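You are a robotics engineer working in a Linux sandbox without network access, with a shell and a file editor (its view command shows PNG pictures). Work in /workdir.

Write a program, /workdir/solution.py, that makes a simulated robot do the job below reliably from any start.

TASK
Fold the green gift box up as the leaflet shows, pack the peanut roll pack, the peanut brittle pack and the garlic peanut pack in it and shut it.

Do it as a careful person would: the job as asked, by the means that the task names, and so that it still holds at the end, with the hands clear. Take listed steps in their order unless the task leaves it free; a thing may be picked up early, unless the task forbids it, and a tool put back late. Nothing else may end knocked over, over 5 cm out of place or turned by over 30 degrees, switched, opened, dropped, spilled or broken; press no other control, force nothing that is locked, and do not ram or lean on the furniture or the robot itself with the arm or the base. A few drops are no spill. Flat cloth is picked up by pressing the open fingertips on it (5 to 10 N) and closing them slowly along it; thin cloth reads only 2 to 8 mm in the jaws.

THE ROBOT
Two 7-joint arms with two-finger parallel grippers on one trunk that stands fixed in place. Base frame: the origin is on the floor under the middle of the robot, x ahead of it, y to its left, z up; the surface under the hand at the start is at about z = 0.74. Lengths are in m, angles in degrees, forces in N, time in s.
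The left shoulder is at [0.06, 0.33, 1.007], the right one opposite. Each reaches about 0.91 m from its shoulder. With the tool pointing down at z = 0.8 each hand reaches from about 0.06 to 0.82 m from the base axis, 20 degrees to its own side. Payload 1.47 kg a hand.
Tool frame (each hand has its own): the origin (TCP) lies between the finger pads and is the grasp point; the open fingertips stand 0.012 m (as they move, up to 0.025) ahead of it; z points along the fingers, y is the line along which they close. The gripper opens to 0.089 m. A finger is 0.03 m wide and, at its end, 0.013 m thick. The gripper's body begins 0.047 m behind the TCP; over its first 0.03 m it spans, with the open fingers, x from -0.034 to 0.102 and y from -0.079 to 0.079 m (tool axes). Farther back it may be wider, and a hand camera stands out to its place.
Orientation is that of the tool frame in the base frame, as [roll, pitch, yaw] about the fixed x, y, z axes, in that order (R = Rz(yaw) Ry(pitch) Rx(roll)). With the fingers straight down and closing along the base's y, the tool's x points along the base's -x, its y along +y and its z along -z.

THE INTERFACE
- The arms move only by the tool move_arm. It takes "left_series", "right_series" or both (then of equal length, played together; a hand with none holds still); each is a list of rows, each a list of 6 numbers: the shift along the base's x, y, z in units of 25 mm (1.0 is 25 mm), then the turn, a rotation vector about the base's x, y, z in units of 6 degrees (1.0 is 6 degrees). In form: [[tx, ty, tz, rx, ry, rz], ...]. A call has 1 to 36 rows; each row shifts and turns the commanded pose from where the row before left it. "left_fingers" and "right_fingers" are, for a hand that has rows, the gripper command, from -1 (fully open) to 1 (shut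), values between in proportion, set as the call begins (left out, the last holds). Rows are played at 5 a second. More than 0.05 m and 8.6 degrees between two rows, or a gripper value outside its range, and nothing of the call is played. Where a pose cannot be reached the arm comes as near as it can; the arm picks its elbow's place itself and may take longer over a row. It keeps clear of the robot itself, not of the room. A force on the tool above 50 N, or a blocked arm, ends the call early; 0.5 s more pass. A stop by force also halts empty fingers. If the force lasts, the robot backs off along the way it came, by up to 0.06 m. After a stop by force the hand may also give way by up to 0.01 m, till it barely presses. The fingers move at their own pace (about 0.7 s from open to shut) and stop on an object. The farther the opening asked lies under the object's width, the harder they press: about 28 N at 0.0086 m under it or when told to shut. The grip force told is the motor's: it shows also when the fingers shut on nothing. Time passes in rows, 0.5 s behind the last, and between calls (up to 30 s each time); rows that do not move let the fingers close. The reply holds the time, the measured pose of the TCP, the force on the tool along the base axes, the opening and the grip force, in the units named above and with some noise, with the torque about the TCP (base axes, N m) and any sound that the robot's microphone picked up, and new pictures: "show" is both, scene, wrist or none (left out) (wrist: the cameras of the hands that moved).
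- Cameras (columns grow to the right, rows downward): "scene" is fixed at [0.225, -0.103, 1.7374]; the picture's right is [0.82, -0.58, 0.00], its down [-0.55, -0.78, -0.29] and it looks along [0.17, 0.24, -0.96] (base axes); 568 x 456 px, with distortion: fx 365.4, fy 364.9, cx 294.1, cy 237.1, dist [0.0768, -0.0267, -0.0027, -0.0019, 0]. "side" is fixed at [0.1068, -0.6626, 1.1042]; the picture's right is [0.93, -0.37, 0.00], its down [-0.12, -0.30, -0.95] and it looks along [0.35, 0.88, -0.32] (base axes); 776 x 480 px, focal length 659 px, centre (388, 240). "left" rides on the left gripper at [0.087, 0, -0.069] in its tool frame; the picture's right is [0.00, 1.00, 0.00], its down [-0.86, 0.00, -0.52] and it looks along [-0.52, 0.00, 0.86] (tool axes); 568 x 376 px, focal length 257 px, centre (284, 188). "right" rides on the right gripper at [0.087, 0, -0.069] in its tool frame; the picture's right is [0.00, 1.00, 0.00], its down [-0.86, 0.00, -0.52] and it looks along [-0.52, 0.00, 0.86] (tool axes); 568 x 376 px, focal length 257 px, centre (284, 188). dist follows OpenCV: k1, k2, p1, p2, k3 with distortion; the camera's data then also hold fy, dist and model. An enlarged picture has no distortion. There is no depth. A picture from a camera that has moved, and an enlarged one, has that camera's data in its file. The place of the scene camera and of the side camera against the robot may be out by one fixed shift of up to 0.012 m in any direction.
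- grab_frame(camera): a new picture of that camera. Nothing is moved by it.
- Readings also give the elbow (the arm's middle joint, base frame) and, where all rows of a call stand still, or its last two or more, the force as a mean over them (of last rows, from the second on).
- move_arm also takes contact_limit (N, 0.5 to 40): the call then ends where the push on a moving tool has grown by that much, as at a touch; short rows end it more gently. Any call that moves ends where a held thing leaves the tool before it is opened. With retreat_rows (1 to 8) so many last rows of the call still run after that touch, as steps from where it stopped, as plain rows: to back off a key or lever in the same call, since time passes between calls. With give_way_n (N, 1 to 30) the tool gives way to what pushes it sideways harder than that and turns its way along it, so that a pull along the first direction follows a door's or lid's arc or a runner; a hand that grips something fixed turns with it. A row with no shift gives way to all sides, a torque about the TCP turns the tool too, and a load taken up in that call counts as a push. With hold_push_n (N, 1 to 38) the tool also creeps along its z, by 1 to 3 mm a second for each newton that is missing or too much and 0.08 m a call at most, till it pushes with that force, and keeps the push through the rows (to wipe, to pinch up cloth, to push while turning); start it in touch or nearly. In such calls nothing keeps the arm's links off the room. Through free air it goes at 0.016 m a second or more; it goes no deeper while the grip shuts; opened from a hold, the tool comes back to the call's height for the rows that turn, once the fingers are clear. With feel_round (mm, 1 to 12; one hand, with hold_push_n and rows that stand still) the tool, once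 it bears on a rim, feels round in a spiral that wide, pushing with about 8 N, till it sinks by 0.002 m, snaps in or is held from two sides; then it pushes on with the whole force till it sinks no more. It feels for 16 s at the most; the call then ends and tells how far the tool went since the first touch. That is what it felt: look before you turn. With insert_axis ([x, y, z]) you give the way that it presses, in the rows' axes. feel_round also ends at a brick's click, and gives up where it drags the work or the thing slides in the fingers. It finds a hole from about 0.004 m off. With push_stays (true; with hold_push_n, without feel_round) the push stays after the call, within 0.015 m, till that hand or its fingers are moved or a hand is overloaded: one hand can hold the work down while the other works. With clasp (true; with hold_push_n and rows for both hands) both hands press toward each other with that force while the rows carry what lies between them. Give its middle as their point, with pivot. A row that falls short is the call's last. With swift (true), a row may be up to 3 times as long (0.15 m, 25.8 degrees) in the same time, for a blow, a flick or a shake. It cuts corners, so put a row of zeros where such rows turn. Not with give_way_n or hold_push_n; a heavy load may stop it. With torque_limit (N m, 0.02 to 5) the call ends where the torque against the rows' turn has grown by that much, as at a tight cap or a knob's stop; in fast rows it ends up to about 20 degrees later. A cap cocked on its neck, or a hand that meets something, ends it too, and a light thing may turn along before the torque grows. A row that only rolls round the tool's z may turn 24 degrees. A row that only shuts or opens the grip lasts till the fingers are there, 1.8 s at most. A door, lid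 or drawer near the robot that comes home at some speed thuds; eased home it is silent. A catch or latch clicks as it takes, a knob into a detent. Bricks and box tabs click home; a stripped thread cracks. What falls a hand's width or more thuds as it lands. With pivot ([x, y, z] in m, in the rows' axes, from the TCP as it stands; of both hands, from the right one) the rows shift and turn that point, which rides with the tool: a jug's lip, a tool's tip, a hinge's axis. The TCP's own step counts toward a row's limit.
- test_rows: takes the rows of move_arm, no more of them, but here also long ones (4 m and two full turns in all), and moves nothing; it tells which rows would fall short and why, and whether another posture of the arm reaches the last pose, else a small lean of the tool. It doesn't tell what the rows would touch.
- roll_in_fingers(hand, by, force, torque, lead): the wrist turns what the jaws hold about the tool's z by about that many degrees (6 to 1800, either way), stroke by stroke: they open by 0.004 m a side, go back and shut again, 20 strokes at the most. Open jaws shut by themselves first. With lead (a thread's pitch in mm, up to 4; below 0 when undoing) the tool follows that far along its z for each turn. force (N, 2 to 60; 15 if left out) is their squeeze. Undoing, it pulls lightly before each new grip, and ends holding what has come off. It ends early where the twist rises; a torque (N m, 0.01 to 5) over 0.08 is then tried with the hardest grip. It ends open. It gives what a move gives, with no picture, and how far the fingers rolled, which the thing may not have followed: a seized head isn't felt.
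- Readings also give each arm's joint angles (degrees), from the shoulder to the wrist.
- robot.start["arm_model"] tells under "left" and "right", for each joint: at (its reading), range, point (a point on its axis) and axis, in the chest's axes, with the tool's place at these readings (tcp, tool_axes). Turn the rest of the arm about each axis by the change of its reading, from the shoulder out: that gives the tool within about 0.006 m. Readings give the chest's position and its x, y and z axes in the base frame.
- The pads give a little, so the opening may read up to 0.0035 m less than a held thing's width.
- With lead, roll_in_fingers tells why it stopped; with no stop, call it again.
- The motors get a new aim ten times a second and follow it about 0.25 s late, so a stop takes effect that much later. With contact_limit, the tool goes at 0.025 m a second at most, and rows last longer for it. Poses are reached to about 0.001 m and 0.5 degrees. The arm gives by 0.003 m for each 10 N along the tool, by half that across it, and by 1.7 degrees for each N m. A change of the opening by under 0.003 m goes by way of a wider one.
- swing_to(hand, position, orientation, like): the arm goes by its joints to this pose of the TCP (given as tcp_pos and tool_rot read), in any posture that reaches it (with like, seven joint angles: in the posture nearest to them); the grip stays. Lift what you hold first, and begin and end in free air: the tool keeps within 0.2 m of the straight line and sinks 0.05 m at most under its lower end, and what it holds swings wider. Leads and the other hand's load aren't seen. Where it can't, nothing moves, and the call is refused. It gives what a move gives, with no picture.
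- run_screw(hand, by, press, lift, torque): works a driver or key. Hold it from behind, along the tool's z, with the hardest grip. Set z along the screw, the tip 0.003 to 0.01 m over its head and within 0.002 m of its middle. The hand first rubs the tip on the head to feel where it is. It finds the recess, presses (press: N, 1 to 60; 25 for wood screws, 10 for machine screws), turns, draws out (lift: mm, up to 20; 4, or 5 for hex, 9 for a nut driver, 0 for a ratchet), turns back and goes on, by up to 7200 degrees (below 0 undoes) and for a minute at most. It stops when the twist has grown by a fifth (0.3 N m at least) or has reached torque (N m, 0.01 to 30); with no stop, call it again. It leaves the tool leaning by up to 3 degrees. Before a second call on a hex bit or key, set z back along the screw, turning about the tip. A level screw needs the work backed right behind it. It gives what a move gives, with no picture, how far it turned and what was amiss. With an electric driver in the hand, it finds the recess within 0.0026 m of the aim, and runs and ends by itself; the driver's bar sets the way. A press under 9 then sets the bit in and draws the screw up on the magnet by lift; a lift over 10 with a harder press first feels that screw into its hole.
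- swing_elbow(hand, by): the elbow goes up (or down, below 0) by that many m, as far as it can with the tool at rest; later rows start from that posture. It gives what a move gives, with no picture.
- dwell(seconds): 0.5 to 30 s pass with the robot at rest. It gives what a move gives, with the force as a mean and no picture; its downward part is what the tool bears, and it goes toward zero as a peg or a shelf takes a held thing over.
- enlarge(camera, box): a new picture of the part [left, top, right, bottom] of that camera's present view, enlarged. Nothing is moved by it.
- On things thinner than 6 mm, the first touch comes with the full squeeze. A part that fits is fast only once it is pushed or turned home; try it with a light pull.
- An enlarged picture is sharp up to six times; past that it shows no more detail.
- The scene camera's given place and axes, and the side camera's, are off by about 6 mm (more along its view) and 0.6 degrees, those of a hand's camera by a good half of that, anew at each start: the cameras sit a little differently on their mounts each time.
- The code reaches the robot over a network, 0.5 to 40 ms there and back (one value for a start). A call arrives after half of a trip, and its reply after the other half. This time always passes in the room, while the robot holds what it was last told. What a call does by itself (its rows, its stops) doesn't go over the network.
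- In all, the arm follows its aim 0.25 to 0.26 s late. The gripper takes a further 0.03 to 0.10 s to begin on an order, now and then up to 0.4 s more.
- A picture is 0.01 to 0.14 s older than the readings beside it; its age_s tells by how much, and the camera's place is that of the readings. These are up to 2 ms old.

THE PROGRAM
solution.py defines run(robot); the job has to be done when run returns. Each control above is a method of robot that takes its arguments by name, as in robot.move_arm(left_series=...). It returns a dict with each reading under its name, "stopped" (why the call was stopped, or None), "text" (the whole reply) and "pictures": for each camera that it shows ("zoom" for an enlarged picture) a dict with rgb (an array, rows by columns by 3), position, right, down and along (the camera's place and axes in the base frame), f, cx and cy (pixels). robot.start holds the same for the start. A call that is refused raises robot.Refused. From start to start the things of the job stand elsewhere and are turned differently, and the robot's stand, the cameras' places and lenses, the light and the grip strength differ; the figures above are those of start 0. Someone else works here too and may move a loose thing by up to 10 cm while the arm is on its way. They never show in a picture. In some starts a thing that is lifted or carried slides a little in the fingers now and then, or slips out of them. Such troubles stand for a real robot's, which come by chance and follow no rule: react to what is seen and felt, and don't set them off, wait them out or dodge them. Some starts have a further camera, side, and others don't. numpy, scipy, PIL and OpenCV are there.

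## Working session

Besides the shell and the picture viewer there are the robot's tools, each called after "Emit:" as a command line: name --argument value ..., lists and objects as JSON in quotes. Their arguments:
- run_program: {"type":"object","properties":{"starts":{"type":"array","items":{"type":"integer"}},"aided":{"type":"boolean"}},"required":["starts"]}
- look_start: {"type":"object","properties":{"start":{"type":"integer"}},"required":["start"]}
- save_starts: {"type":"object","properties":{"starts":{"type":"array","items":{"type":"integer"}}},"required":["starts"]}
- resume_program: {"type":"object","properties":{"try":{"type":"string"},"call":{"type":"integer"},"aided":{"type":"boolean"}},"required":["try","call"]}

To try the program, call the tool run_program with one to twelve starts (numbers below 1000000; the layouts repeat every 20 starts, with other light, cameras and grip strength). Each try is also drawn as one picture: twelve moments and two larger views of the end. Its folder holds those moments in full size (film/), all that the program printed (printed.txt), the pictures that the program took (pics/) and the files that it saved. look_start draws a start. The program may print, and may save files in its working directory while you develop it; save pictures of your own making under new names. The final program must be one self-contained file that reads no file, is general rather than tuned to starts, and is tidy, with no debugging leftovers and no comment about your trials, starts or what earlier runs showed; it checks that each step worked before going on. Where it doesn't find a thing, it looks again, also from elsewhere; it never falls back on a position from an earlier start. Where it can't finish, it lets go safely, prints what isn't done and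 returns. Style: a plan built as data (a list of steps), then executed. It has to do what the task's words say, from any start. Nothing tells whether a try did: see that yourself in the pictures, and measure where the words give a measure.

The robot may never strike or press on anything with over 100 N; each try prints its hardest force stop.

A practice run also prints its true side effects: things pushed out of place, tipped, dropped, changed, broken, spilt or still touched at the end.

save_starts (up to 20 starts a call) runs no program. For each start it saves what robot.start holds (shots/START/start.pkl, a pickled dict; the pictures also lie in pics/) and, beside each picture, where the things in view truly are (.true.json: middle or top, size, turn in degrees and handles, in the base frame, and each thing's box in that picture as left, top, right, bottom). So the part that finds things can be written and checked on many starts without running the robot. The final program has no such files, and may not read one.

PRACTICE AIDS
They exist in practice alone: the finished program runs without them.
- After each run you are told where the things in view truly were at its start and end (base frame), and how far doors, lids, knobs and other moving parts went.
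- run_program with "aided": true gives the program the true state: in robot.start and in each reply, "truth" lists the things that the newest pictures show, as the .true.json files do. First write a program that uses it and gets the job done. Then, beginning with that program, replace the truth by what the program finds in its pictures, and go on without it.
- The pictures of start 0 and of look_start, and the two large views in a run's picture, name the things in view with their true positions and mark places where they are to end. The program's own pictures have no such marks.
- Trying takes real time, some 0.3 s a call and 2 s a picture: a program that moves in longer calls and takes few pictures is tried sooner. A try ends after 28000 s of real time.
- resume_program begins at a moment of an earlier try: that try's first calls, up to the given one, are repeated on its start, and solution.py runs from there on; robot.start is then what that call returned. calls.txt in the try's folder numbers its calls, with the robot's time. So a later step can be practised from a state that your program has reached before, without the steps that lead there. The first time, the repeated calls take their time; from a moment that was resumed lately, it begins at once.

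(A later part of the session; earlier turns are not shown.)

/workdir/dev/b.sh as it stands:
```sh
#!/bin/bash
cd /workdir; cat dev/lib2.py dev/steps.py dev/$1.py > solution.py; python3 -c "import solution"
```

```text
truly, at the end (base frame, m): green gift box middle [0.474, 0.029, 0.741], turned -84.0 degrees; peanut roll pack middle [0.472, 0.088, 0.752], turned -174.0 degrees; green gift box inside top [0.478, 0.03, 0.742], turned -84.0 degrees; peanut brittle pack middle [0.482, -0.029, 0.752], turned -172.0 degrees; garlic peanut pack middle [0.48, 0.031, 0.752], turned -174.0 degrees; green gift box left wall top middle [0.464, 0.12, 0.798], turned to 85.6 degrees (shut 90.0, open 0.0); green gift box right wall top middle [0.483, -0.061, 0.798], turned to 84.7 degrees (shut 90.0, open 0.0); green gift box left back ear middle [0.493, 0.123, 0.767], turned to 89.5 degrees (shut 90.0, open 0.0); green gift box left lid wing middle [0.464, 0.113, 0.775], turned to 92.2 degrees (shut 90.0, open 0.0); green gift box lid middle [0.473, 0.029, 0.796], turned to 91.1 degrees (shut 90.0, open 0.0); green gift box left inner wall middle [0.464, 0.117, 0.77], turned to 93.7 degrees (shut 90.0, open 0.0); green gift box left outer wall middle [0.464, 0.122, 0.77], turned to 89.5 degrees (shut 90.0, open 0.0); green gift box front wall middle [0.42, 0.024, 0.769], turned to 89.0 degrees (shut 90.0, open 0.0); green gift box tuck flap middle [0.422, 0.024, 0.768], turned to 88.5 degrees (shut 90.0, open 0.0); green gift box right front ear middle [0.453, -0.064, 0.768], turned to 89.5 degrees (shut 90.0, open 0.0); green gift box right lid wing middle [0.482, -0.054, 0.775], turned to 92.5 degrees (shut 90.0, open 0.0)
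truly, parts that move: green gift box back wall turns from 90 (shut) to 0 (open) degrees: -0 at the start, -0.1 to 151.2 on the way, 91.2 at the end; green gift box right outer wall turns from 90 (shut) to 0 (open) degrees: -0 at the start, -0.1 to 90.5 on the way, 89.6 at the end; green gift box right back ear turns from 90 (shut) to 0 (open) degrees: 0 at the start, -13.4 to 150.4 on the way, 89.5 at the end; green gift box right wall top turns from 90 (shut) to 0 (open) degrees: 0 at the start, -2.8 to 87.9 on the way, 84.7 at the end; green gift box front wall turns from 90 (shut) to 0 (open) degrees: 0 at the start, 0 to 150.4 on the way, 89 at the end; green gift box right front ear turns from 90 (shut) to 0 (open) degrees: -0 at the start, -11.2 to 148.3 on the way, 89.5 at the end; green gift box right inner wall turns from 90 (shut) to 0 (open) degrees: 0 at the start, 0 to 137 on the way, 95.3 at the end; green gift box lid turns from 90 (shut) to 0 (open) degrees: -0 at the start, -59.1 to 91.1 on the way, 91.1 at the end
Trying to shut the lid: cycle.
Trying to shut the lid: the lid stops too high.
The box is folded, packed and shut.
END 601 t=1210 real=2165

start 48: the program ran to its end; ended at 1323 s after 670 calls; force stops 0; side effects: none; picture: runs/068_start48/film.png
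truly, at the start (base frame, m): green gift box middle [0.563, 0.14, 0.741], turned -26.0 degrees; peanut roll pack middle [0.61, -0.249, 0.754], turned 152.0 degrees; green gift box inside top [0.564, 0.144, 0.742], turned -26.0 degrees; peanut brittle pack middle [0.569, -0.32, 0.754], turned 149.0 degrees; garlic peanut pack middle [0.527, -0.391, 0.754], turned 146.0 degrees; green gift box left front ear middle [0.425, 0.118, 0.741], turned to -0.0 degrees (shut 90.0, open 0.0); green gift box left outer wall middle [0.453, 0.194, 0.741], turned to -0.0 degrees (shut 90.0, open 0.0); green gift box left wall top middle [0.426, 0.207, 0.741], turned to 0.0 degrees (shut 90.0, open 0.0); green gift box left inner wall middle [0.398, 0.221, 0.741], turned to 0.0 degrees (shut 90.0, open 0.0); green gift box front wall middle [0.527, 0.067, 0.741], turned to 0.0 degrees (shut 90.0, open 0.0); green gift box left back ear middle [0.496, 0.263, 0.741], turned to 0.0 degrees (shut 90.0, open 0.0); green gift box back wall middle [0.599, 0.214, 0.741], turned to -0.0 degrees (shut 90.0, open 0.0); green gift box left lid wing middle [0.54, 0.334, 0.741], turned to 0.0 degrees (shut 90.0, open 0.0); green gift box right front ear middle [0.63, 0.017, 0.741], turned to -0.0 degrees (shut 90.0, open 0.0); snack tray middle [0.569, -0.32, 0.746], turned 150.0 degrees; green gift box right outer wall middle [0.672, 0.086, 0.741], turned to -0.0 degrees (shut 90.0, open 0.0)
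truly, at the end (base frame, m): green gift box middle [0.504, 0.108, 0.741], turned -85.0 degrees; peanut roll pack middle [0.505, 0.168, 0.752], turned -176.0 degrees; green gift box inside top [0.508, 0.109, 0.742], turned -85.0 degrees; peanut brittle pack middle [0.512, 0.054, 0.752], turned -175.0 degrees; garlic peanut pack middle [0.513, 0.111, 0.752], turned -178.0 degrees; green gift box left wall top middle [0.497, 0.199, 0.798], turned to 86.7 degrees (shut 90.0, open 0.0); green gift box right wall top middle [0.511, 0.017, 0.798], turned to 90.4 degrees (shut 90.0, open 0.0); green gift box left back ear middle [0.526, 0.201, 0.767], turned to 89.5 degrees (shut 90.0, open 0.0); green gift box lid middle [0.504, 0.108, 0.796], turned to 90.9 degrees (shut 90.0, open 0.0); green gift box left lid wing middle [0.496, 0.193, 0.775], turned to 89.0 degrees (shut 90.0, open 0.0); green gift box left inner wall middle [0.497, 0.196, 0.77], turned to 92.6 degrees (shut 90.0, open 0.0); green gift box left outer wall middle [0.496, 0.202, 0.77], turned to 89.5 degrees (shut 90.0, open 0.0); green gift box right front ear middle [0.479, 0.015, 0.77], turned to 89.4 degrees (shut 90.0, open 0.0); green gift box front wall middle [0.448, 0.104, 0.769], turned to 84.4 degrees (shut 90.0, open 0.0); green gift box tuck flap middle [0.452, 0.104, 0.768], turned to 88.6 degrees (shut 90.0, open 0.0); green gift box right lid wing middle [0.51, 0.023, 0.775], turned to 88.1 degrees (shut 90.0, open 0.0)
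truly, parts that move: green gift box left front ear turns from 90 (shut) to 0 (open) degrees: -0 at the start, -8.6 to 153.7 on the way, 89.4 at the end; green gift box left outer wall turns from 90 (shut) to 0 (open) degrees: -0 at the start, -0.1 to 92.9 on the way, 89.5 at the end; green gift box left wall top turns from 90 (shut) to 0 (open) degrees: 0 at the start, -3.1 to 88.5 on the way, 86.7 at the end; green gift box left inner wall turns from 90 (shut) to 0 (open) degrees: 0 at the start, 0 to 141.9 on the way, 92.6 at the end; green gift box front wall turns from 90 (shut) to 0 (open) degrees: 0 at the start, 0 to 148.2 on the way, 84.4 at the end; green gift box left back ear turns from 90 (shut) to 0 (open) degrees: 0 at the start, -11.3 to 150.5 on the way, 89.5 at the end; green gift box back wall turns from 90 (shut) to 0 (open) degrees: -0 at the start, -0.1 to 149.1 on the way, 91.3 at the end; green gift box left lid wing turns from 90 (shut) to 0 (open) degrees: 0 at the start, -2.3 to 148.6 on the way, 89 at the end
Trying to shut the lid: cycle.
Trying to fold the tuck flap: a pose is out of reach.
Trying to shut the lid: cycle.
Trying to fold the tuck flap: a pose is out of reach.
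The box is folded, packed and shut.
END 670 t=1323 real=2399

start 49: the program ran to its end; ended at 1311 s after 643 calls; force stops 0; side effects: none; picture: runs/068_start49/film.png
truly, at the start (base frame, m): green gift box middle [0.54, 0.117, 0.741], turned -52.0 degrees; peanut roll pack middle [0.665, -0.211, 0.754], turned -173.0 degrees; green gift box inside top [0.543, 0.12, 0.742], turned -52.0 degrees; peanut brittle pack middle [0.672, -0.293, 0.754], turned -176.0 degrees; garlic peanut pack middle [0.678, -0.374, 0.754], turned -179.0 degrees; green gift box left front ear middle [0.406, 0.157, 0.741], turned to -0.0 degrees (shut 90.0, open 0.0); green gift box front wall middle [0.476, 0.067, 0.741], turned to 0.0 degrees (shut 90.0, open 0.0); green gift box left outer wall middle [0.464, 0.213, 0.741], turned to -0.0 degrees (shut 90.0, open 0.0); green gift box left wall top middle [0.445, 0.237, 0.741], turned to 0.0 degrees (shut 90.0, open 0.0); green gift box left inner wall middle [0.426, 0.261, 0.741], turned to 0.0 degrees (shut 90.0, open 0.0); green gift box left back ear middle [0.532, 0.257, 0.741], turned to 0.0 degrees (shut 90.0, open 0.0); green gift box back wall middle [0.604, 0.168, 0.741], turned to -0.0 degrees (shut 90.0, open 0.0); green gift box right front ear middle [0.548, -0.022, 0.741], turned to -0.0 degrees (shut 90.0, open 0.0); green gift box right outer wall middle [0.615, 0.022, 0.741], turned to -0.0 degrees (shut 90.0, open 0.0); green gift box right wall top middle [0.635, -0.002, 0.741], turned to 0.0 degrees (shut 90.0, open 0.0); green gift box right back ear middle [0.674, 0.078, 0.741], turned to 0.0 degrees (shut 90.0, open 0.0)
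truly, at the end (base frame, m): green gift box middle [0.453, -0.006, 0.741], turned -85.0 degrees; peanut roll pack middle [0.447, 0.054, 0.752], turned -175.0 degrees; green gift box inside top [0.457, -0.005, 0.742], turned -85.0 degrees; peanut brittle pack middle [0.46, -0.06, 0.752], turned -176.0 degrees; garlic peanut pack middle [0.456, 0.0, 0.752], turned 10.0 degrees; green gift box left wall top middle [0.444, 0.085, 0.798], turned to 86.1 degrees (shut 90.0, open 0.0); green gift box right wall top middle [0.461, -0.097, 0.798], turned to 84.5 degrees (shut 90.0, open 0.0); green gift box lid middle [0.452, -0.006, 0.796], turned to 90.9 degrees (shut 90.0, open 0.0); green gift box left back ear middle [0.474, 0.088, 0.767], turned to 89.5 degrees (shut 90.0, open 0.0); green gift box left lid wing middle [0.444, 0.079, 0.775], turned to 90.0 degrees (shut 90.0, open 0.0); green gift box left inner wall middle [0.445, 0.082, 0.77], turned to 93.1 degrees (shut 90.0, open 0.0); green gift box left outer wall middle [0.444, 0.087, 0.77], turned to 89.5 degrees (shut 90.0, open 0.0); green gift box front wall middle [0.399, -0.011, 0.769], turned to 89.0 degrees (shut 90.0, open 0.0); green gift box tuck flap middle [0.401, -0.01, 0.768], turned to 88.6 degrees (shut 90.0, open 0.0); green gift box right front ear middle [0.43, -0.099, 0.768], turned to 89.5 degrees (shut 90.0, open 0.0); green gift box right lid wing middle [0.46, -0.091, 0.775], turned to 88.2 degrees (shut 90.0, open 0.0)
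truly, parts that move: green gift box left front ear turns from 90 (shut) to 0 (open) degrees: -0 at the start, -10.1 to 147.3 on the way, 89.5 at the end; green gift box front wall turns from 90 (shut) to 0 (open) degrees: 0 at the start, 0 to 149.2 on the way, 89 at the end; green gift box left outer wall turns from 90 (shut) to 0 (open) degrees: -0 at the start, -0.1 to 93.2 on the way, 89.5 at the end; green gift box left wall top turns from 90 (shut) to 0 (open) degrees: 0 at the start, -2.9 to 88 on the way, 86.1 at the end; green gift box left inner wall turns from 90 (shut) to 0 (open) degrees: 0 at the start, 0 to 138.7 on the way, 93.1 at the end; green gift box left back ear turns from 90 (shut) to 0 (open) degrees: 0 at the start, -9.9 to 151.7 on the way, 89.5 at the end; green gift box back wall turns from 90 (shut) to 0 (open) degrees: -0 at the start, -0.1 to 148.6 on the way, 91.3 at the end; green gift box right front ear turns from 90 (shut) to 0 (open) degrees: -0 at the start, -10.1 to 150.9 on the way, 89.5 at the end
Trying to put the garlic pack in the box: the garlic pack is not between the fingers.
Trying to shut the lid: cycle.
Trying to fold the tuck flap: a pose is out of reach.
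Trying to shut the lid: cycle.
The box is folded, packed and shut.
END 643 t=1311 real=2334

start 53: the program ran to its end; ended at 1330 s after 651 calls; force stops 0; side effects: none; picture: runs/068_start53/film.png
truly, at the start (base frame, m): green gift box middle [0.382, -0.005, 0.741], turned -121.0 degrees; peanut roll pack middle [0.512, -0.275, 0.755], turned 113.0 degrees; green gift box inside top [0.385, -0.007, 0.742], turned -121.0 degrees; peanut brittle pack middle [0.435, -0.304, 0.755], turned 110.0 degrees; garlic peanut pack middle [0.358, -0.333, 0.755], turned 107.0 degrees; green gift box left back ear middle [0.51, 0.051, 0.741], turned to -0.0 degrees (shut 90.0, open 0.0); green gift box left outer wall middle [0.445, 0.099, 0.741], turned to 0.0 degrees (shut 90.0, open 0.0); green gift box left wall top middle [0.461, 0.126, 0.741], turned to 0.0 degrees (shut 90.0, open 0.0); green gift box back wall middle [0.452, -0.048, 0.741], turned to 0.0 degrees (shut 90.0, open 0.0); green gift box left inner wall middle [0.477, 0.151, 0.741], turned to 0.0 degrees (shut 90.0, open 0.0); green gift box left front ear middle [0.373, 0.135, 0.741], turned to 0.0 degrees (shut 90.0, open 0.0); green gift box left lid wing middle [0.577, 0.0, 0.741], turned to -0.0 degrees (shut 90.0, open 0.0); green gift box front wall middle [0.312, 0.038, 0.741], turned to 0.0 degrees (shut 90.0, open 0.0); green gift box lid middle [0.521, -0.09, 0.741], turned to -0.1 degrees (shut 90.0, open 0.0); green gift box right back ear middle [0.391, -0.144, 0.741], turned to -0.0 degrees (shut 90.0, open 0.0); green gift box right outer wall middle [0.318, -0.109, 0.741], turned to -0.0 degrees (shut 90.0, open 0.0)
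truly, at the end (base frame, m): green gift box middle [0.487, 0.092, 0.741], turned -84.0 degrees; peanut roll pack middle [0.479, 0.153, 0.752], turned -170.0 degrees; green gift box inside top [0.491, 0.092, 0.742], turned -84.0 degrees; peanut brittle pack middle [0.497, 0.038, 0.752], turned 6.0 degrees; garlic peanut pack middle [0.492, 0.094, 0.752], turned 7.0 degrees; green gift box left wall top middle [0.477, 0.182, 0.798], turned to 87.0 degrees (shut 90.0, open 0.0); green gift box right wall top middle [0.497, 0.001, 0.798], turned to 84.6 degrees (shut 90.0, open 0.0); green gift box left back ear middle [0.506, 0.186, 0.768], turned to 89.5 degrees (shut 90.0, open 0.0); green gift box lid middle [0.487, 0.092, 0.796], turned to 91.4 degrees (shut 90.0, open 0.0); green gift box left lid wing middle [0.477, 0.176, 0.775], turned to 89.1 degrees (shut 90.0, open 0.0); green gift box left inner wall middle [0.477, 0.18, 0.77], turned to 92.2 degrees (shut 90.0, open 0.0); green gift box left outer wall middle [0.477, 0.185, 0.77], turned to 89.5 degrees (shut 90.0, open 0.0); green gift box front wall middle [0.434, 0.086, 0.769], turned to 89.4 degrees (shut 90.0, open 0.0); green gift box tuck flap middle [0.436, 0.086, 0.768], turned to 88.2 degrees (shut 90.0, open 0.0); green gift box right front ear middle [0.467, -0.002, 0.768], turned to 89.5 degrees (shut 90.0, open 0.0); green gift box right lid wing middle [0.496, 0.006, 0.775], turned to 88.2 degrees (shut 90.0, open 0.0)
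truly, parts that move: green gift box left back ear turns from 90 (shut) to 0 (open) degrees: -0 at the start, -10.9 to 151.1 on the way, 89.5 at the end; green gift box left outer wall turns from 90 (shut) to 0 (open) degrees: 0 at the start, -0.1 to 93.4 on the way, 89.5 at the end; green gift box left wall top turns from 90 (shut) to 0 (open) degrees: 0 at the start, -3.1 to 89 on the way, 87 at the end; green gift box back wall turns from 90 (shut) to 0 (open) degrees: 0 at the start, -0.1 to 149.1 on the way, 90.9 at the end; green gift box left inner wall turns from 90 (shut) to 0 (open) degrees: 0 at the start, 0 to 139.6 on the way, 92.2 at the end; green gift box left front ear turns from 90 (shut) to 0 (open) degrees: 0 at the start, -10.9 to 150.5 on the way, 89.5 at the end; green gift box left lid wing turns from 90 (shut) to 0 (open) degrees: -0 at the start, -0.9 to 151.9 on the way, 89.1 at the end; green gift box front wall turns from 90 (shut) to 0 (open) degrees: 0 at the start, 0 to 150.2 on the way, 89.4 at the end
Trying to shut the lid: cycle.
Trying to fold the tuck flap: a pose is out of reach.
Trying to shut the lid: the lid stops too high.
The box is folded, packed and shut.
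END 651 t=1330 real=2519

start 55: the program ran to its end; ended at 1144 s after 564 calls; force stops 0; side effects: none; picture: runs/068_start55/film.png
truly, at the start (base frame, m): green gift box middle [0.422, 0.135, 0.741], turned -35.0 degrees; peanut roll pack middle [0.562, -0.283, 0.754], turned 122.0 degrees; green gift box inside top [0.424, 0.138, 0.742], turned -35.0 degrees; peanut brittle pack middle [0.492, -0.325, 0.754], turned 119.0 degrees; garlic peanut pack middle [0.421, -0.366, 0.754], turned 116.0 degrees; green gift box front wall middle [0.375, 0.068, 0.741], turned to 0.0 degrees (shut 90.0, open 0.0); green gift box left front ear middle [0.282, 0.135, 0.741], turned to -0.0 degrees (shut 90.0, open 0.0); green gift box right front ear middle [0.469, 0.003, 0.741], turned to -0.0 degrees (shut 90.0, open 0.0); green gift box left outer wall middle [0.322, 0.205, 0.741], turned to -0.0 degrees (shut 90.0, open 0.0); green gift box right outer wall middle [0.522, 0.065, 0.741], turned to -0.0 degrees (shut 90.0, open 0.0); green gift box back wall middle [0.469, 0.202, 0.741], turned to -0.0 degrees (shut 90.0, open 0.0); snack tray middle [0.492, -0.325, 0.746], turned 120.0 degrees; green gift box left wall top middle [0.297, 0.223, 0.741], turned to -0.0 degrees (shut 90.0, open 0.0); green gift box right wall top middle [0.547, 0.047, 0.741], turned to 0.0 degrees (shut 90.0, open 0.0); green gift box left back ear middle [0.375, 0.266, 0.741], turned to 0.0 degrees (shut 90.0, open 0.0); green gift box right back ear middle [0.562, 0.135, 0.741], turned to 0.0 degrees (shut 90.0, open 0.0)
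truly, at the end (base frame, m): green gift box middle [0.431, 0.068, 0.741], turned -85.0 degrees; peanut roll pack middle [0.436, 0.129, 0.752], turned -176.0 degrees; green gift box inside top [0.435, 0.068, 0.742], turned -85.0 degrees; peanut brittle pack middle [0.445, 0.008, 0.752], turned -175.0 degrees; garlic peanut pack middle [0.442, 0.069, 0.752], turned 5.0 degrees; green gift box tuck flap middle [0.451, 0.07, 0.907], turned to 70.4 degrees (shut 90.0, open 0.0); green gift box left lid wing middle [0.454, 0.157, 0.848], turned to 86.0 degrees (shut 90.0, open 0.0); green gift box lid middle [0.482, 0.072, 0.85], turned to 11.8 degrees (shut 90.0, open 0.0); green gift box right lid wing middle [0.468, -0.016, 0.849], turned to 86.0 degrees (shut 90.0, open 0.0); green gift box left wall top middle [0.424, 0.159, 0.798], turned to 86.6 degrees (shut 90.0, open 0.0); green gift box right wall top middle [0.439, -0.023, 0.798], turned to 85.6 degrees (shut 90.0, open 0.0); green gift box left back ear middle [0.456, 0.161, 0.77], turned to 89.4 degrees (shut 90.0, open 0.0); green gift box left inner wall middle [0.424, 0.156, 0.77], turned to 92.6 degrees (shut 90.0, open 0.0); green gift box left outer wall middle [0.424, 0.161, 0.77], turned to 89.5 degrees (shut 90.0, open 0.0); green gift box front wall middle [0.375, 0.063, 0.769], turned to 84.7 degrees (shut 90.0, open 0.0); green gift box right front ear middle [0.406, -0.026, 0.77], turned to 89.4 degrees (shut 90.0, open 0.0)
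truly, parts that move: green gift box front wall turns from 90 (shut) to 0 (open) degrees: 0 at the start, -0.1 to 149.1 on the way, 84.7 at the end; green gift box left front ear turns from 90 (shut) to 0 (open) degrees: -0 at the start, -10 to 151.5 on the way, 89.4 at the end; green gift box right front ear turns from 90 (shut) to 0 (open) degrees: -0 at the start, -10 to 172 on the way, 89.4 at the end; green gift box left outer wall turns from 90 (shut) to 0 (open) degrees: -0 at the start, -0.1 to 92.9 on the way, 89.5 at the end; green gift box right outer wall turns from 90 (shut) to 0 (open) degrees: -0 at the start, -0.9 to 90.4 on the way, 89.5 at the end; green gift box back wall turns from 90 (shut) to 0 (open) degrees: -0 at the start, -0.1 to 149.5 on the way, 85.6 at the end; green gift box left wall top turns from 90 (shut) to 0 (open) degrees: -0 at the start, -3.1 to 88.2 on the way, 86.6 at the end; green gift box right wall top turns from 90 (shut) to 0 (open) degrees: 0 at the start, -2.9 to 88.1 on the way, 85.6 at the end
Trying to shut the lid: cycle.
Trying to fold the tuck flap: a pose is out of reach.
Trying to fold the tuck flap: a pose is out of reach.
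Trying to fold the tuck flap: a pose is out of reach.
Trying to fold the tuck flap: a pose is out of reach.
Stopped: I could not fold the tuck flap. Not done: shut the lid; press the lid home.
END 564 t=1144 real=1969

start 57: the program ran to its end; ended at 1474 s after 706 calls; force stops 0; side effects: none; picture: runs/068_start57/film.png
truly, at the start (base frame, m): green gift box middle [0.363, 0.29, 0.741], turned -78.0 degrees; peanut roll pack middle [0.456, -0.16, 0.754], turned -3.0 degrees; green gift box inside top [0.367, 0.291, 0.742], turned -78.0 degrees; peanut brittle pack middle [0.463, -0.079, 0.754], turned -6.0 degrees; garlic peanut pack middle [0.471, 0.003, 0.754], turned -9.0 degrees; snack tray middle [0.463, -0.079, 0.746], turned -5.0 degrees; green gift box back wall middle [0.443, 0.307, 0.741], turned to -0.0 degrees (shut 90.0, open 0.0); green gift box left back ear middle [0.418, 0.418, 0.741], turned to 0.0 degrees (shut 90.0, open 0.0); green gift box right inner wall middle [0.4, 0.111, 0.741], turned to 0.0 degrees (shut 90.0, open 0.0); green gift box left outer wall middle [0.338, 0.41, 0.741], turned to -0.0 degrees (shut 90.0, open 0.0); green gift box lid middle [0.522, 0.323, 0.741], turned to -0.0 degrees (shut 90.0, open 0.0); green gift box left lid wing middle [0.502, 0.428, 0.741], turned to 0.0 degrees (shut 90.0, open 0.0); green gift box left wall top middle [0.332, 0.44, 0.741], turned to 0.0 degrees (shut 90.0, open 0.0); green gift box left inner wall middle [0.326, 0.47, 0.741], turned to 0.0 degrees (shut 90.0, open 0.0); green gift box right wall top middle [0.394, 0.141, 0.741], turned to 0.0 degrees (shut 90.0, open 0.0); green gift box front wall middle [0.283, 0.274, 0.741], turned to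 0.0 degrees (shut 90.0, open 0.0)
truly, at the end (base frame, m): green gift box middle [0.533, 0.176, 0.741], turned -89.0 degrees; peanut roll pack middle [0.539, 0.238, 0.752], turned 178.0 degrees; green gift box inside top [0.537, 0.176, 0.742], turned -89.0 degrees; peanut brittle pack middle [0.533, 0.113, 0.752], turned -1.0 degrees; garlic peanut pack middle [0.541, 0.182, 0.752], turned 6.0 degrees; green gift box left wall top middle [0.532, 0.267, 0.798], turned to 87.6 degrees (shut 90.0, open 0.0); green gift box right wall top middle [0.534, 0.084, 0.798], turned to 84.0 degrees (shut 90.0, open 0.0); green gift box left lid wing middle [0.531, 0.261, 0.775], turned to 89.0 degrees (shut 90.0, open 0.0); green gift box left back ear middle [0.561, 0.267, 0.767], turned to 89.5 degrees (shut 90.0, open 0.0); green gift box left outer wall middle [0.532, 0.269, 0.77], turned to 89.5 degrees (shut 90.0, open 0.0); green gift box left inner wall middle [0.532, 0.264, 0.77], turned to 91.6 degrees (shut 90.0, open 0.0); green gift box lid middle [0.533, 0.176, 0.796], turned to 91.0 degrees (shut 90.0, open 0.0); green gift box right front ear middle [0.501, 0.084, 0.77], turned to 89.4 degrees (shut 90.0, open 0.0); green gift box front wall middle [0.477, 0.175, 0.769], turned to 84.6 degrees (shut 90.0, open 0.0); green gift box tuck flap middle [0.481, 0.175, 0.768], turned to 88.5 degrees (shut 90.0, open 0.0); green gift box left front ear middle [0.499, 0.266, 0.77], turned to 89.4 degrees (shut 90.0, open 0.0)
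truly, parts that move: green gift box back wall turns from 90 (shut) to 0 (open) degrees: -0 at the start, -0.1 to 149.1 on the way, 91.3 at the end; green gift box left back ear turns from 90 (shut) to 0 (open) degrees: 0 at the start, -11.3 to 141.5 on the way, 89.5 at the end; green gift box right inner wall turns from 90 (shut) to 0 (open) degrees: 0 at the start, 0 to 135.1 on the way, 96.2 at the end; green gift box left outer wall turns from 90 (shut) to 0 (open) degrees: -0 at the start, -0.1 to 92.8 on the way, 89.5 at the end; green gift box lid turns from 90 (shut) to 0 (open) degrees: -0 at the start, -64.3 to 91 on the way, 91 at the end; green gift box left lid wing turns from 90 (shut) to 0 (open) degrees: 0 at the start, 0 to 149.1 on the way, 89 at the end; green gift box left wall top turns from 90 (shut) to 0 (open) degrees: 0 at the start, -3 to 89.7 on the way, 87.6 at the end; green gift box left inner wall turns from 90 (shut) to 0 (open) degrees: 0 at the start, 0 to 139.8 on the way, 91.6 at the end
Trying to shut the lid: cycle.
Trying to fold the tuck flap: a pose is out of reach.
Trying to fold the tuck flap: a pose is out of reach.
Trying to shut the lid: cycle.
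The box is folded, packed and shut.
END 706 t=1474 real=2640

start 59: the program ran to its end; ended at 1388 s after 700 calls; force stops 1, the hardest at 50 N; side effects: none; picture: runs/068_start59/film.png
truly, at the start (base frame, m): green gift box middle [0.452, 0.217, 0.741], turned -35.0 degrees; peanut roll pack middle [0.449, -0.182, 0.754], turned -17.0 degrees; green gift box inside top [0.454, 0.22, 0.742], turned -35.0 degrees; peanut brittle pack middle [0.476, -0.105, 0.754], turned -20.0 degrees; garlic peanut pack middle [0.502, -0.027, 0.754], turned -23.0 degrees; green gift box back wall middle [0.499, 0.284, 0.741], turned to -0.0 degrees (shut 90.0, open 0.0); green gift box front wall middle [0.406, 0.15, 0.741], turned to 0.0 degrees (shut 90.0, open 0.0); green gift box left outer wall middle [0.352, 0.286, 0.741], turned to -0.0 degrees (shut 90.0, open 0.0); green gift box left back ear middle [0.404, 0.348, 0.741], turned to 0.0 degrees (shut 90.0, open 0.0); green gift box left front ear middle [0.312, 0.215, 0.741], turned to -0.0 degrees (shut 90.0, open 0.0); green gift box left wall top middle [0.326, 0.303, 0.741], turned to 0.0 degrees (shut 90.0, open 0.0); green gift box right outer wall middle [0.553, 0.147, 0.741], turned to -0.0 degrees (shut 90.0, open 0.0); green gift box right back ear middle [0.592, 0.218, 0.741], turned to 0.0 degrees (shut 90.0, open 0.0); green gift box right front ear middle [0.501, 0.086, 0.741], turned to -0.0 degrees (shut 90.0, open 0.0); green gift box lid middle [0.545, 0.351, 0.741], turned to -0.0 degrees (shut 90.0, open 0.0); green gift box left inner wall middle [0.301, 0.321, 0.741], turned to 0.0 degrees (shut 90.0, open 0.0)
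truly, at the end (base frame, m): green gift box middle [0.528, 0.175, 0.741], turned -84.0 degrees; peanut roll pack middle [0.523, 0.237, 0.752], turned -176.0 degrees; green gift box inside top [0.532, 0.175, 0.742], turned -84.0 degrees; peanut brittle pack middle [0.533, 0.12, 0.752], turned 3.0 degrees; garlic peanut pack middle [0.532, 0.181, 0.752], turned 5.0 degrees; green gift box left wall top middle [0.519, 0.266, 0.798], turned to 86.2 degrees (shut 90.0, open 0.0); green gift box right wall top middle [0.537, 0.084, 0.798], turned to 85.9 degrees (shut 90.0, open 0.0); green gift box lid middle [0.528, 0.175, 0.796], turned to 90.9 degrees (shut 90.0, open 0.0); green gift box left back ear middle [0.549, 0.268, 0.767], turned to 89.5 degrees (shut 90.0, open 0.0); green gift box left lid wing middle [0.519, 0.26, 0.775], turned to 89.0 degrees (shut 90.0, open 0.0); green gift box left inner wall middle [0.519, 0.263, 0.77], turned to 93.1 degrees (shut 90.0, open 0.0); green gift box front wall middle [0.473, 0.169, 0.769], turned to 87.4 degrees (shut 90.0, open 0.0); green gift box left outer wall middle [0.519, 0.268, 0.77], turned to 89.5 degrees (shut 90.0, open 0.0); green gift box tuck flap middle [0.476, 0.17, 0.768], turned to 88.6 degrees (shut 90.0, open 0.0); green gift box right front ear middle [0.506, 0.081, 0.769], turned to 89.5 degrees (shut 90.0, open 0.0); green gift box right lid wing middle [0.535, 0.089, 0.775], turned to 88.1 degrees (shut 90.0, open 0.0)
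truly, parts that move: green gift box back wall turns from 90 (shut) to 0 (open) degrees: -0 at the start, -0.1 to 148.7 on the way, 91.3 at the end; green gift box front wall turns from 90 (shut) to 0 (open) degrees: 0 at the start, 0 to 148.1 on the way, 87.4 at the end; green gift box left outer wall turns from 90 (shut) to 0 (open) degrees: -0 at the start, -0.1 to 93.1 on the way, 89.5 at the end; green gift box left back ear turns from 90 (shut) to 0 (open) degrees: 0 at the start, -10.2 to 153.5 on the way, 89.5 at the end; green gift box left front ear turns from 90 (shut) to 0 (open) degrees: -0 at the start, -8.7 to 149.4 on the way, 89.5 at the end; green gift box left wall top turns from 90 (shut) to 0 (open) degrees: 0 at the start, -3 to 88.3 on the way, 86.2 at the end; green gift box right outer wall turns from 90 (shut) to 0 (open) degrees: -0 at the start, -0.1 to 90.4 on the way, 89.6 at the end; green gift box right back ear turns from 90 (shut) to 0 (open) degrees: 0 at the start, -10.2 to 146.5 on the way, 89.5 at the end
Trying to raise the right outer wall: stopped in row 1 (left hand): the force on the tool passed its limit at 50 N (the readings are from after the stop); the commanded pose is now the measured one.
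Trying to shut the lid: cycle.
Trying to fold the tuck flap: a pose is out of reach.
Trying to fold the tuck flap: a pose is out of reach.
Trying to shut the lid: the lid stops too high.
The box is folded, packed and shut.
END 700 t=1388 real=2498

start 66: the program ran to its end; ended at 1215 s after 621 calls; force stops 0; side effects: none; picture: runs/068_start66/film.png
truly, at the start (base frame, m): green gift box middle [0.429, 0.165, 0.741], turned -49.0 degrees; peanut roll pack middle [0.375, -0.108, 0.754], turned -148.0 degrees; green gift box inside top [0.432, 0.167, 0.742], turned -49.0 degrees; peanut brittle pack middle [0.415, -0.179, 0.754], turned -151.0 degrees; garlic peanut pack middle [0.456, -0.25, 0.754], turned -154.0 degrees; green gift box left outer wall middle [0.349, 0.256, 0.741], turned to -0.0 degrees (shut 90.0, open 0.0); green gift box back wall middle [0.491, 0.219, 0.741], turned to -0.0 degrees (shut 90.0, open 0.0); green gift box left back ear middle [0.414, 0.303, 0.741], turned to 0.0 degrees (shut 90.0, open 0.0); snack tray middle [0.415, -0.179, 0.746], turned -150.0 degrees; green gift box left wall top middle [0.328, 0.279, 0.741], turned to 0.0 degrees (shut 90.0, open 0.0); green gift box front wall middle [0.368, 0.111, 0.741], turned to 0.0 degrees (shut 90.0, open 0.0); green gift box left front ear middle [0.293, 0.198, 0.741], turned to -0.0 degrees (shut 90.0, open 0.0); green gift box left inner wall middle [0.309, 0.302, 0.741], turned to 0.0 degrees (shut 90.0, open 0.0); green gift box lid middle [0.552, 0.272, 0.741], turned to -0.0 degrees (shut 90.0, open 0.0); green gift box left lid wing middle [0.483, 0.353, 0.741], turned to 0.0 degrees (shut 90.0, open 0.0); green gift box right outer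 wall middle [0.51, 0.073, 0.741], turned to -0.0 degrees (shut 90.0, open 0.0)
truly, at the end (base frame, m): green gift box middle [0.48, 0.062, 0.741], turned -82.0 degrees; peanut roll pack middle [0.472, 0.118, 0.752], turned 10.0 degrees; green gift box inside top [0.484, 0.063, 0.742], turned -82.0 degrees; peanut brittle pack middle [0.493, 0.004, 0.752], turned 10.0 degrees; garlic peanut pack middle [0.485, 0.06, 0.752], turned 10.0 degrees; green gift box left wall top middle [0.467, 0.153, 0.798], turned to 86.4 degrees (shut 90.0, open 0.0); green gift box tuck flap middle [0.432, 0.055, 0.798], turned to 99.6 degrees (shut 90.0, open 0.0); green gift box left lid wing middle [0.465, 0.145, 0.79], turned to 91.2 degrees (shut 90.0, open 0.0); green gift box lid middle [0.484, 0.063, 0.811], turned to 77.0 degrees (shut 90.0, open 0.0); green gift box left back ear middle [0.497, 0.157, 0.768], turned to 89.5 degrees (shut 90.0, open 0.0); green gift box right wall top middle [0.494, -0.028, 0.798], turned to 83.8 degrees (shut 90.0, open 0.0); green gift box right lid wing middle [0.489, -0.02, 0.79], turned to 95.7 degrees (shut 90.0, open 0.0); green gift box left inner wall middle [0.467, 0.15, 0.77], turned to 92.9 degrees (shut 90.0, open 0.0); green gift box left outer wall middle [0.467, 0.155, 0.77], turned to 89.5 degrees (shut 90.0, open 0.0); green gift box front wall middle [0.428, 0.054, 0.769], turned to 90.8 degrees (shut 90.0, open 0.0); green gift box back wall middle [0.534, 0.07, 0.77], turned to 89.2 degrees (shut 90.0, open 0.0)
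truly, parts that move: green gift box left outer wall turns from 90 (shut) to 0 (open) degrees: -0 at the start, -0.1 to 93.2 on the way, 89.5 at the end; green gift box back wall turns from 90 (shut) to 0 (open) degrees: -0 at the start, -0.2 to 149.8 on the way, 89.2 at the end; green gift box left back ear turns from 90 (shut) to 0 (open) degrees: 0 at the start, -11.2 to 153.6 on the way, 89.5 at the end; green gift box left wall top turns from 90 (shut) to 0 (open) degrees: 0 at the start, -2.9 to 88 on the way, 86.4 at the end; green gift box front wall turns from 90 (shut) to 0 (open) degrees: 0 at the start, 0 to 149.7 on the way, 90.8 at the end; green gift box left front ear turns from 90 (shut) to 0 (open) degrees: -0 at the start, -10.6 to 150.1 on the way, 89.5 at the end; green gift box left inner wall turns from 90 (shut) to 0 (open) degrees: 0 at the start, 0 to 136.2 on the way, 92.9 at the end; green gift box lid turns from 90 (shut) to 0 (open) degrees: -0 at the start, -60.4 to 77.4 on the way, 77 at the end
Trying to shut the lid: cycle.
Trying to shut the lid: cycle.
Trying to shut the lid: the lid stops too high.
Trying to press the lid home: the lid stops too high.
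Trying to press the lid home: the lid stops too high.
Stopped: I could not press the lid home. Not done: press the lid home.
END 621 t=1215 real=2157

start 71: the program ran to its end; ended at 1297 s after 637 calls; force stops 0; side effects: none; picture: runs/068_start71/film.png
truly, at the start (base frame, m): green gift box middle [0.377, 0.042, 0.741], turned -56.0 degrees; peanut roll pack middle [0.581, -0.271, 0.754], turned 102.0 degrees; green gift box inside top [0.38, 0.044, 0.742], turned -56.0 degrees; peanut brittle pack middle [0.5, -0.286, 0.754], turned 99.0 degrees; garlic peanut pack middle [0.42, -0.301, 0.754], turned 96.0 degrees; green gift box right lid wing middle [0.572, 0.045, 0.741], turned to 0.0 degrees (shut 90.0, open 0.0); green gift box lid middle [0.512, 0.132, 0.741], turned to -0.0 degrees (shut 90.0, open 0.0); green gift box back wall middle [0.445, 0.087, 0.741], turned to -0.0 degrees (shut 90.0, open 0.0); green gift box right back ear middle [0.507, -0.009, 0.741], turned to 0.0 degrees (shut 90.0, open 0.0); green gift box tuck flap middle [0.577, 0.175, 0.741], turned to -0.0 degrees (shut 90.0, open 0.0); green gift box left lid wing middle [0.454, 0.221, 0.741], turned to 0.0 degrees (shut 90.0, open 0.0); green gift box right outer wall middle [0.444, -0.06, 0.741], turned to -0.0 degrees (shut 90.0, open 0.0); green gift box right wall top middle [0.461, -0.085, 0.741], turned to 0.0 degrees (shut 90.0, open 0.0); green gift box left back ear middle [0.38, 0.182, 0.741], turned to 0.0 degrees (shut 90.0, open 0.0); gift box leaflet middle [0.831, 0.081, 0.873], turned -90.0 degrees; green gift box right inner wall middle [0.478, -0.11, 0.741], turned to 0.0 degrees (shut 90.0, open 0.0)
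truly, at the end (base frame, m): green gift box middle [0.443, 0.006, 0.741], turned -83.0 degrees; peanut roll pack middle [0.44, 0.069, 0.752], turned -175.0 degrees; green gift box inside top [0.446, 0.006, 0.742], turned -83.0 degrees; peanut brittle pack middle [0.455, -0.054, 0.752], turned -172.0 degrees; garlic peanut pack middle [0.449, 0.01, 0.752], turned 10.0 degrees; green gift box left wall top middle [0.432, 0.096, 0.798], turned to 86.2 degrees (shut 90.0, open 0.0); green gift box right wall top middle [0.453, -0.085, 0.798], turned to 82.1 degrees (shut 90.0, open 0.0); green gift box left back ear middle [0.463, 0.1, 0.769], turned to 89.4 degrees (shut 90.0, open 0.0); green gift box left lid wing middle [0.436, 0.091, 0.775], turned to 89.0 degrees (shut 90.0, open 0.0); green gift box lid middle [0.446, 0.006, 0.796], turned to 95.1 degrees (shut 90.0, open 0.0); green gift box left inner wall middle [0.432, 0.094, 0.77], turned to 93.1 degrees (shut 90.0, open 0.0); green gift box left outer wall middle [0.432, 0.099, 0.77], turned to 89.5 degrees (shut 90.0, open 0.0); green gift box front wall middle [0.386, -0.001, 0.769], turned to 83.5 degrees (shut 90.0, open 0.0); green gift box right front ear middle [0.42, -0.089, 0.77], turned to 89.4 degrees (shut 90.0, open 0.0); green gift box tuck flap middle [0.393, 0.0, 0.768], turned to 84.0 degrees (shut 90.0, open 0.0); green gift box back wall middle [0.497, 0.012, 0.77], turned to 87.2 degrees (shut 90.0, open 0.0)
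truly, parts that move: green gift box right lid wing turns from 90 (shut) to 0 (open) degrees: 0 at the start, 0 to 147.2 on the way, 88.2 at the end; green gift box lid turns from 90 (shut) to 0 (open) degrees: -0 at the start, -56.9 to 95.1 on the way, 95.1 at the end; green gift box back wall turns from 90 (shut) to 0 (open) degrees: -0 at the start, -0 to 149.7 on the way, 87.2 at the end; green gift box right back ear turns from 90 (shut) to 0 (open) degrees: 0 at the start, -11.5 to 152.9 on the way, 89.5 at the end; green gift box tuck flap turns from 90 (shut) to 0 (open) degrees: -0 at the start, -37 to 134 on the way, 84 at the end; green gift box left lid wing turns from 90 (shut) to 0 (open) degrees: 0 at the start, -1 to 147.3 on the way, 89 at the end; green gift box right outer wall turns from 90 (shut) to 0 (open) degrees: -0 at the start, -2.9 to 90.5 on the way, 89.6 at the end; green gift box right wall top turns from 90 (shut) to 0 (open) degrees: 0 at the start, -2.9 to 87.9 on the way, 82.1 at the end
Trying to shut the lid: cycle.
Trying to fold the tuck flap: a pose is out of reach.
Trying to shut the lid: the lid stops too high.
The box is folded, packed and shut.
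END 637 t=1297 real=2419

start 72: the program ran to its end; ended at 1483 s after 755 calls; force stops 2, the hardest at 50 N; side effects: none; picture: runs/068_start72/film.png
truly, at the start (base frame, m): green gift box middle [0.438, 0.211, 0.741], turned 27.0 degrees; peanut roll pack middle [0.51, -0.123, 0.754], turned 129.0 degrees; green gift box inside top [0.436, 0.214, 0.742], turned 27.0 degrees; peanut brittle pack middle [0.445, -0.172, 0.754], turned 126.0 degrees; garlic peanut pack middle [0.38, -0.222, 0.754], turned 123.0 degrees; snack tray middle [0.445, -0.172, 0.746], turned 127.0 degrees; gift box leaflet middle [0.746, 0.346, 0.873], turned -93.0 degrees; green gift box right wall top middle [0.574, 0.281, 0.741], turned to -0.0 degrees (shut 90.0, open 0.0); green gift box right inner wall middle [0.601, 0.295, 0.741], turned to 0.0 degrees (shut 90.0, open 0.0); green gift box right outer wall middle [0.547, 0.267, 0.741], turned to -0.0 degrees (shut 90.0, open 0.0); green gift box right back ear middle [0.503, 0.335, 0.741], turned to -0.0 degrees (shut 90.0, open 0.0); green gift box right front ear middle [0.577, 0.192, 0.741], turned to -0.0 degrees (shut 90.0, open 0.0); green gift box right lid wing middle [0.457, 0.406, 0.741], turned to -0.0 degrees (shut 90.0, open 0.0); green gift box back wall middle [0.4, 0.284, 0.741], turned to -0.0 degrees (shut 90.0, open 0.0); large pastry sheet middle [0.694, -0.17, 0.756]; green gift box front wall middle [0.476, 0.138, 0.741], turned to 0.0 degrees (shut 90.0, open 0.0)
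truly, at the end (base frame, m): green gift box middle [0.452, 0.15, 0.741], turned -75.0 degrees; peanut roll pack middle [0.441, 0.208, 0.752], turned -164.0 degrees; green gift box inside top [0.456, 0.151, 0.742], turned -75.0 degrees; peanut brittle pack middle [0.466, 0.086, 0.752], turned -168.0 degrees; garlic peanut pack middle [0.459, 0.145, 0.752], turned 13.0 degrees; green gift box tuck flap middle [0.472, 0.155, 0.908], turned to 73.7 degrees (shut 90.0, open 0.0); green gift box left lid wing middle [0.457, 0.238, 0.85], turned to 91.4 degrees (shut 90.0, open 0.0); green gift box lid middle [0.499, 0.162, 0.85], turned to 2.4 degrees (shut 90.0, open 0.0); green gift box right lid wing middle [0.5, 0.074, 0.85], turned to 88.0 degrees (shut 90.0, open 0.0); green gift box left wall top middle [0.429, 0.238, 0.798], turned to 86.0 degrees (shut 90.0, open 0.0); green gift box right wall top middle [0.475, 0.061, 0.798], turned to 84.5 degrees (shut 90.0, open 0.0); green gift box left back ear middle [0.457, 0.245, 0.767], turned to 89.5 degrees (shut 90.0, open 0.0); green gift box front wall middle [0.398, 0.135, 0.769], turned to 85.2 degrees (shut 90.0, open 0.0); green gift box left inner wall middle [0.429, 0.235, 0.77], turned to 93.2 degrees (shut 90.0, open 0.0); green gift box left outer wall middle [0.428, 0.24, 0.77], turned to 89.5 degrees (shut 90.0, open 0.0); green gift box back wall middle [0.503, 0.163, 0.77], turned to 91.3 degrees (shut 90.0, open 0.0)
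truly, parts that move: green gift box right wall top turns from 90 (shut) to 0 (open) degrees: -0 at the start, -2.7 to 87.7 on the way, 84.5 at the end; green gift box right inner wall turns from 90 (shut) to 0 (open) degrees: 0 at the start, 0 to 135.6 on the way, 95.7 at the end; green gift box right outer wall turns from 90 (shut) to 0 (open) degrees: -0 at the start, -1.3 to 90.5 on the way, 89.6 at the end; green gift box right back ear turns from 90 (shut) to 0 (open) degrees: -0 at the start, -12.6 to 148.5 on the way, 89.5 at the end; green gift box right front ear turns from 90 (shut) to 0 (open) degrees: -0 at the start, -10.5 to 152.2 on the way, 89.4 at the end; green gift box right lid wing turns from 90 (shut) to 0 (open) degrees: -0 at the start, -0 to 154.7 on the way, 88 at the end; green gift box back wall turns from 90 (shut) to 0 (open) degrees: -0 at the start, -0.2 to 150.5 on the way, 91.3 at the end; green gift box front wall turns from 90 (shut) to 0 (open) degrees: 0 at the start, 0 to 149.6 on the way, 85.2 at the end
Trying to move the box to a handy place for the long walls: stopped in row 3 (left hand): the force on the tool passed its limit at 50 N (the readings are from after the stop); the commanded pose is now the measured one.
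Trying to move the box to a handy place for the long walls: stopped in row 3 (left hand): the force on the tool passed its limit at 50 N (the readings are from after the stop); the commanded pose is now the measured one.
Trying to move the box to a handy place for the long walls: stopped in row 4 (left hand): the arm was blocked (arm near the other arm); the commanded pose is now the measured one.
Trying to shut the lid: cycle.
Trying to fold the tuck flap: a pose is out of reach.
Trying to fold the tuck flap: a pose is out of reach.
Trying to shut the lid: cycle.
Trying to fold the tuck flap: a pose is out of reach.
Trying to fold the tuck flap: a pose is out of reach.
Trying to fold the tuck flap: a pose is out of reach.
Trying to fold the tuck flap: a pose is out of reach.
Stopped: I could not fold the tuck flap. Not done: shut the lid; press the lid home.
END 755 t=1483 real=2672
```

```bash
cd /workdir; ls; ls dev dev/n; cat dev/n/b.sh; cat dev/lid.sh; wc -l dev/n/*.py
```

```text
dev
pics
runs
shots
solution.py
start0
v
dev:
b.sh
e1.py
e10.py
e11.py
e2.py
e3.py
e4.py
e5.py
e6.py
e7.py
e8.py
e9.py
f1.py
f2.py
f3.py
f4.py
f5.py
f6.py
f7.py
f8.py
f9.py
g1.py
g2.py
g3.py
g4.py
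g5.py
kv.py
lg.sh
lib0.py
lib1.py
lib2.py
lid.sh
mont.py
n
n060
n062
n066
rect.py
steps.py
top.py

dev/n:
aid.py
b.sh
bench.py
costs.py
ed.py
folds.py
head.py
job.py
main0.py
mkdata.py
model.py
place.py
plantest.py
rectify.py
rig.py
shape.py
sight.py
tfit.py
truth.pk
vt.py
#!/bin/bash
# b.sh 'python overrides' : development build
cd /workdir/dev/n; (cat head.py rig.py shape.py folds.py place.py sight.py job.py aid.py; echo "$1") > /workdir/solution.py; cd /workdir; python3 -c "import solution"
#!/bin/bash
# lid.sh run : log from the first shut on
awk '/shut the lid/{f=1} f' /workdir/runs/$1/log.txt | sed -E 's/\(the readings are.*//; s/; the commanded pose.*//; s/ real=[0-9]+//; s/\[\(.*//; s/ +/ /g; s/\[ /[/g; s/\. / /g; s/\.\]/]/g; s/the //g; s/(LT|RT|LI|RI)=[0-9]+ ?//g; s/array//' | awk '$1=="."{printf "\n%s",$0; next} $1=="="{$1="";$2=""; printf " =%s",$0; next} {printf "\n%s",$0}' | sed -E 's/(\[[-0-9 ]+\]) \[[-0-9 ]+\] (\[[-0-9 ]+\]) \[[-0-9 ]+\] ([0-9.]+) [0-9.]+/\1 \2 \3/' | cut -c1-150
   112 dev/n/aid.py
    25 dev/n/bench.py
    18 dev/n/costs.py
     9 dev/n/ed.py
   639 dev/n/folds.py
    48 dev/n/head.py
   244 dev/n/job.py
   138 dev/n/main0.py
    19 dev/n/mkdata.py
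    31 dev/n/model.py
   167 dev/n/place.py
    28 dev/n/plantest.py
    15 dev/n/rectify.py
   279 dev/n/rig.py
    80 dev/n/shape.py
   319 dev/n/sight.py
    25 dev/n/tfit.py
    23 dev/n/vt.py
  2219 total
```

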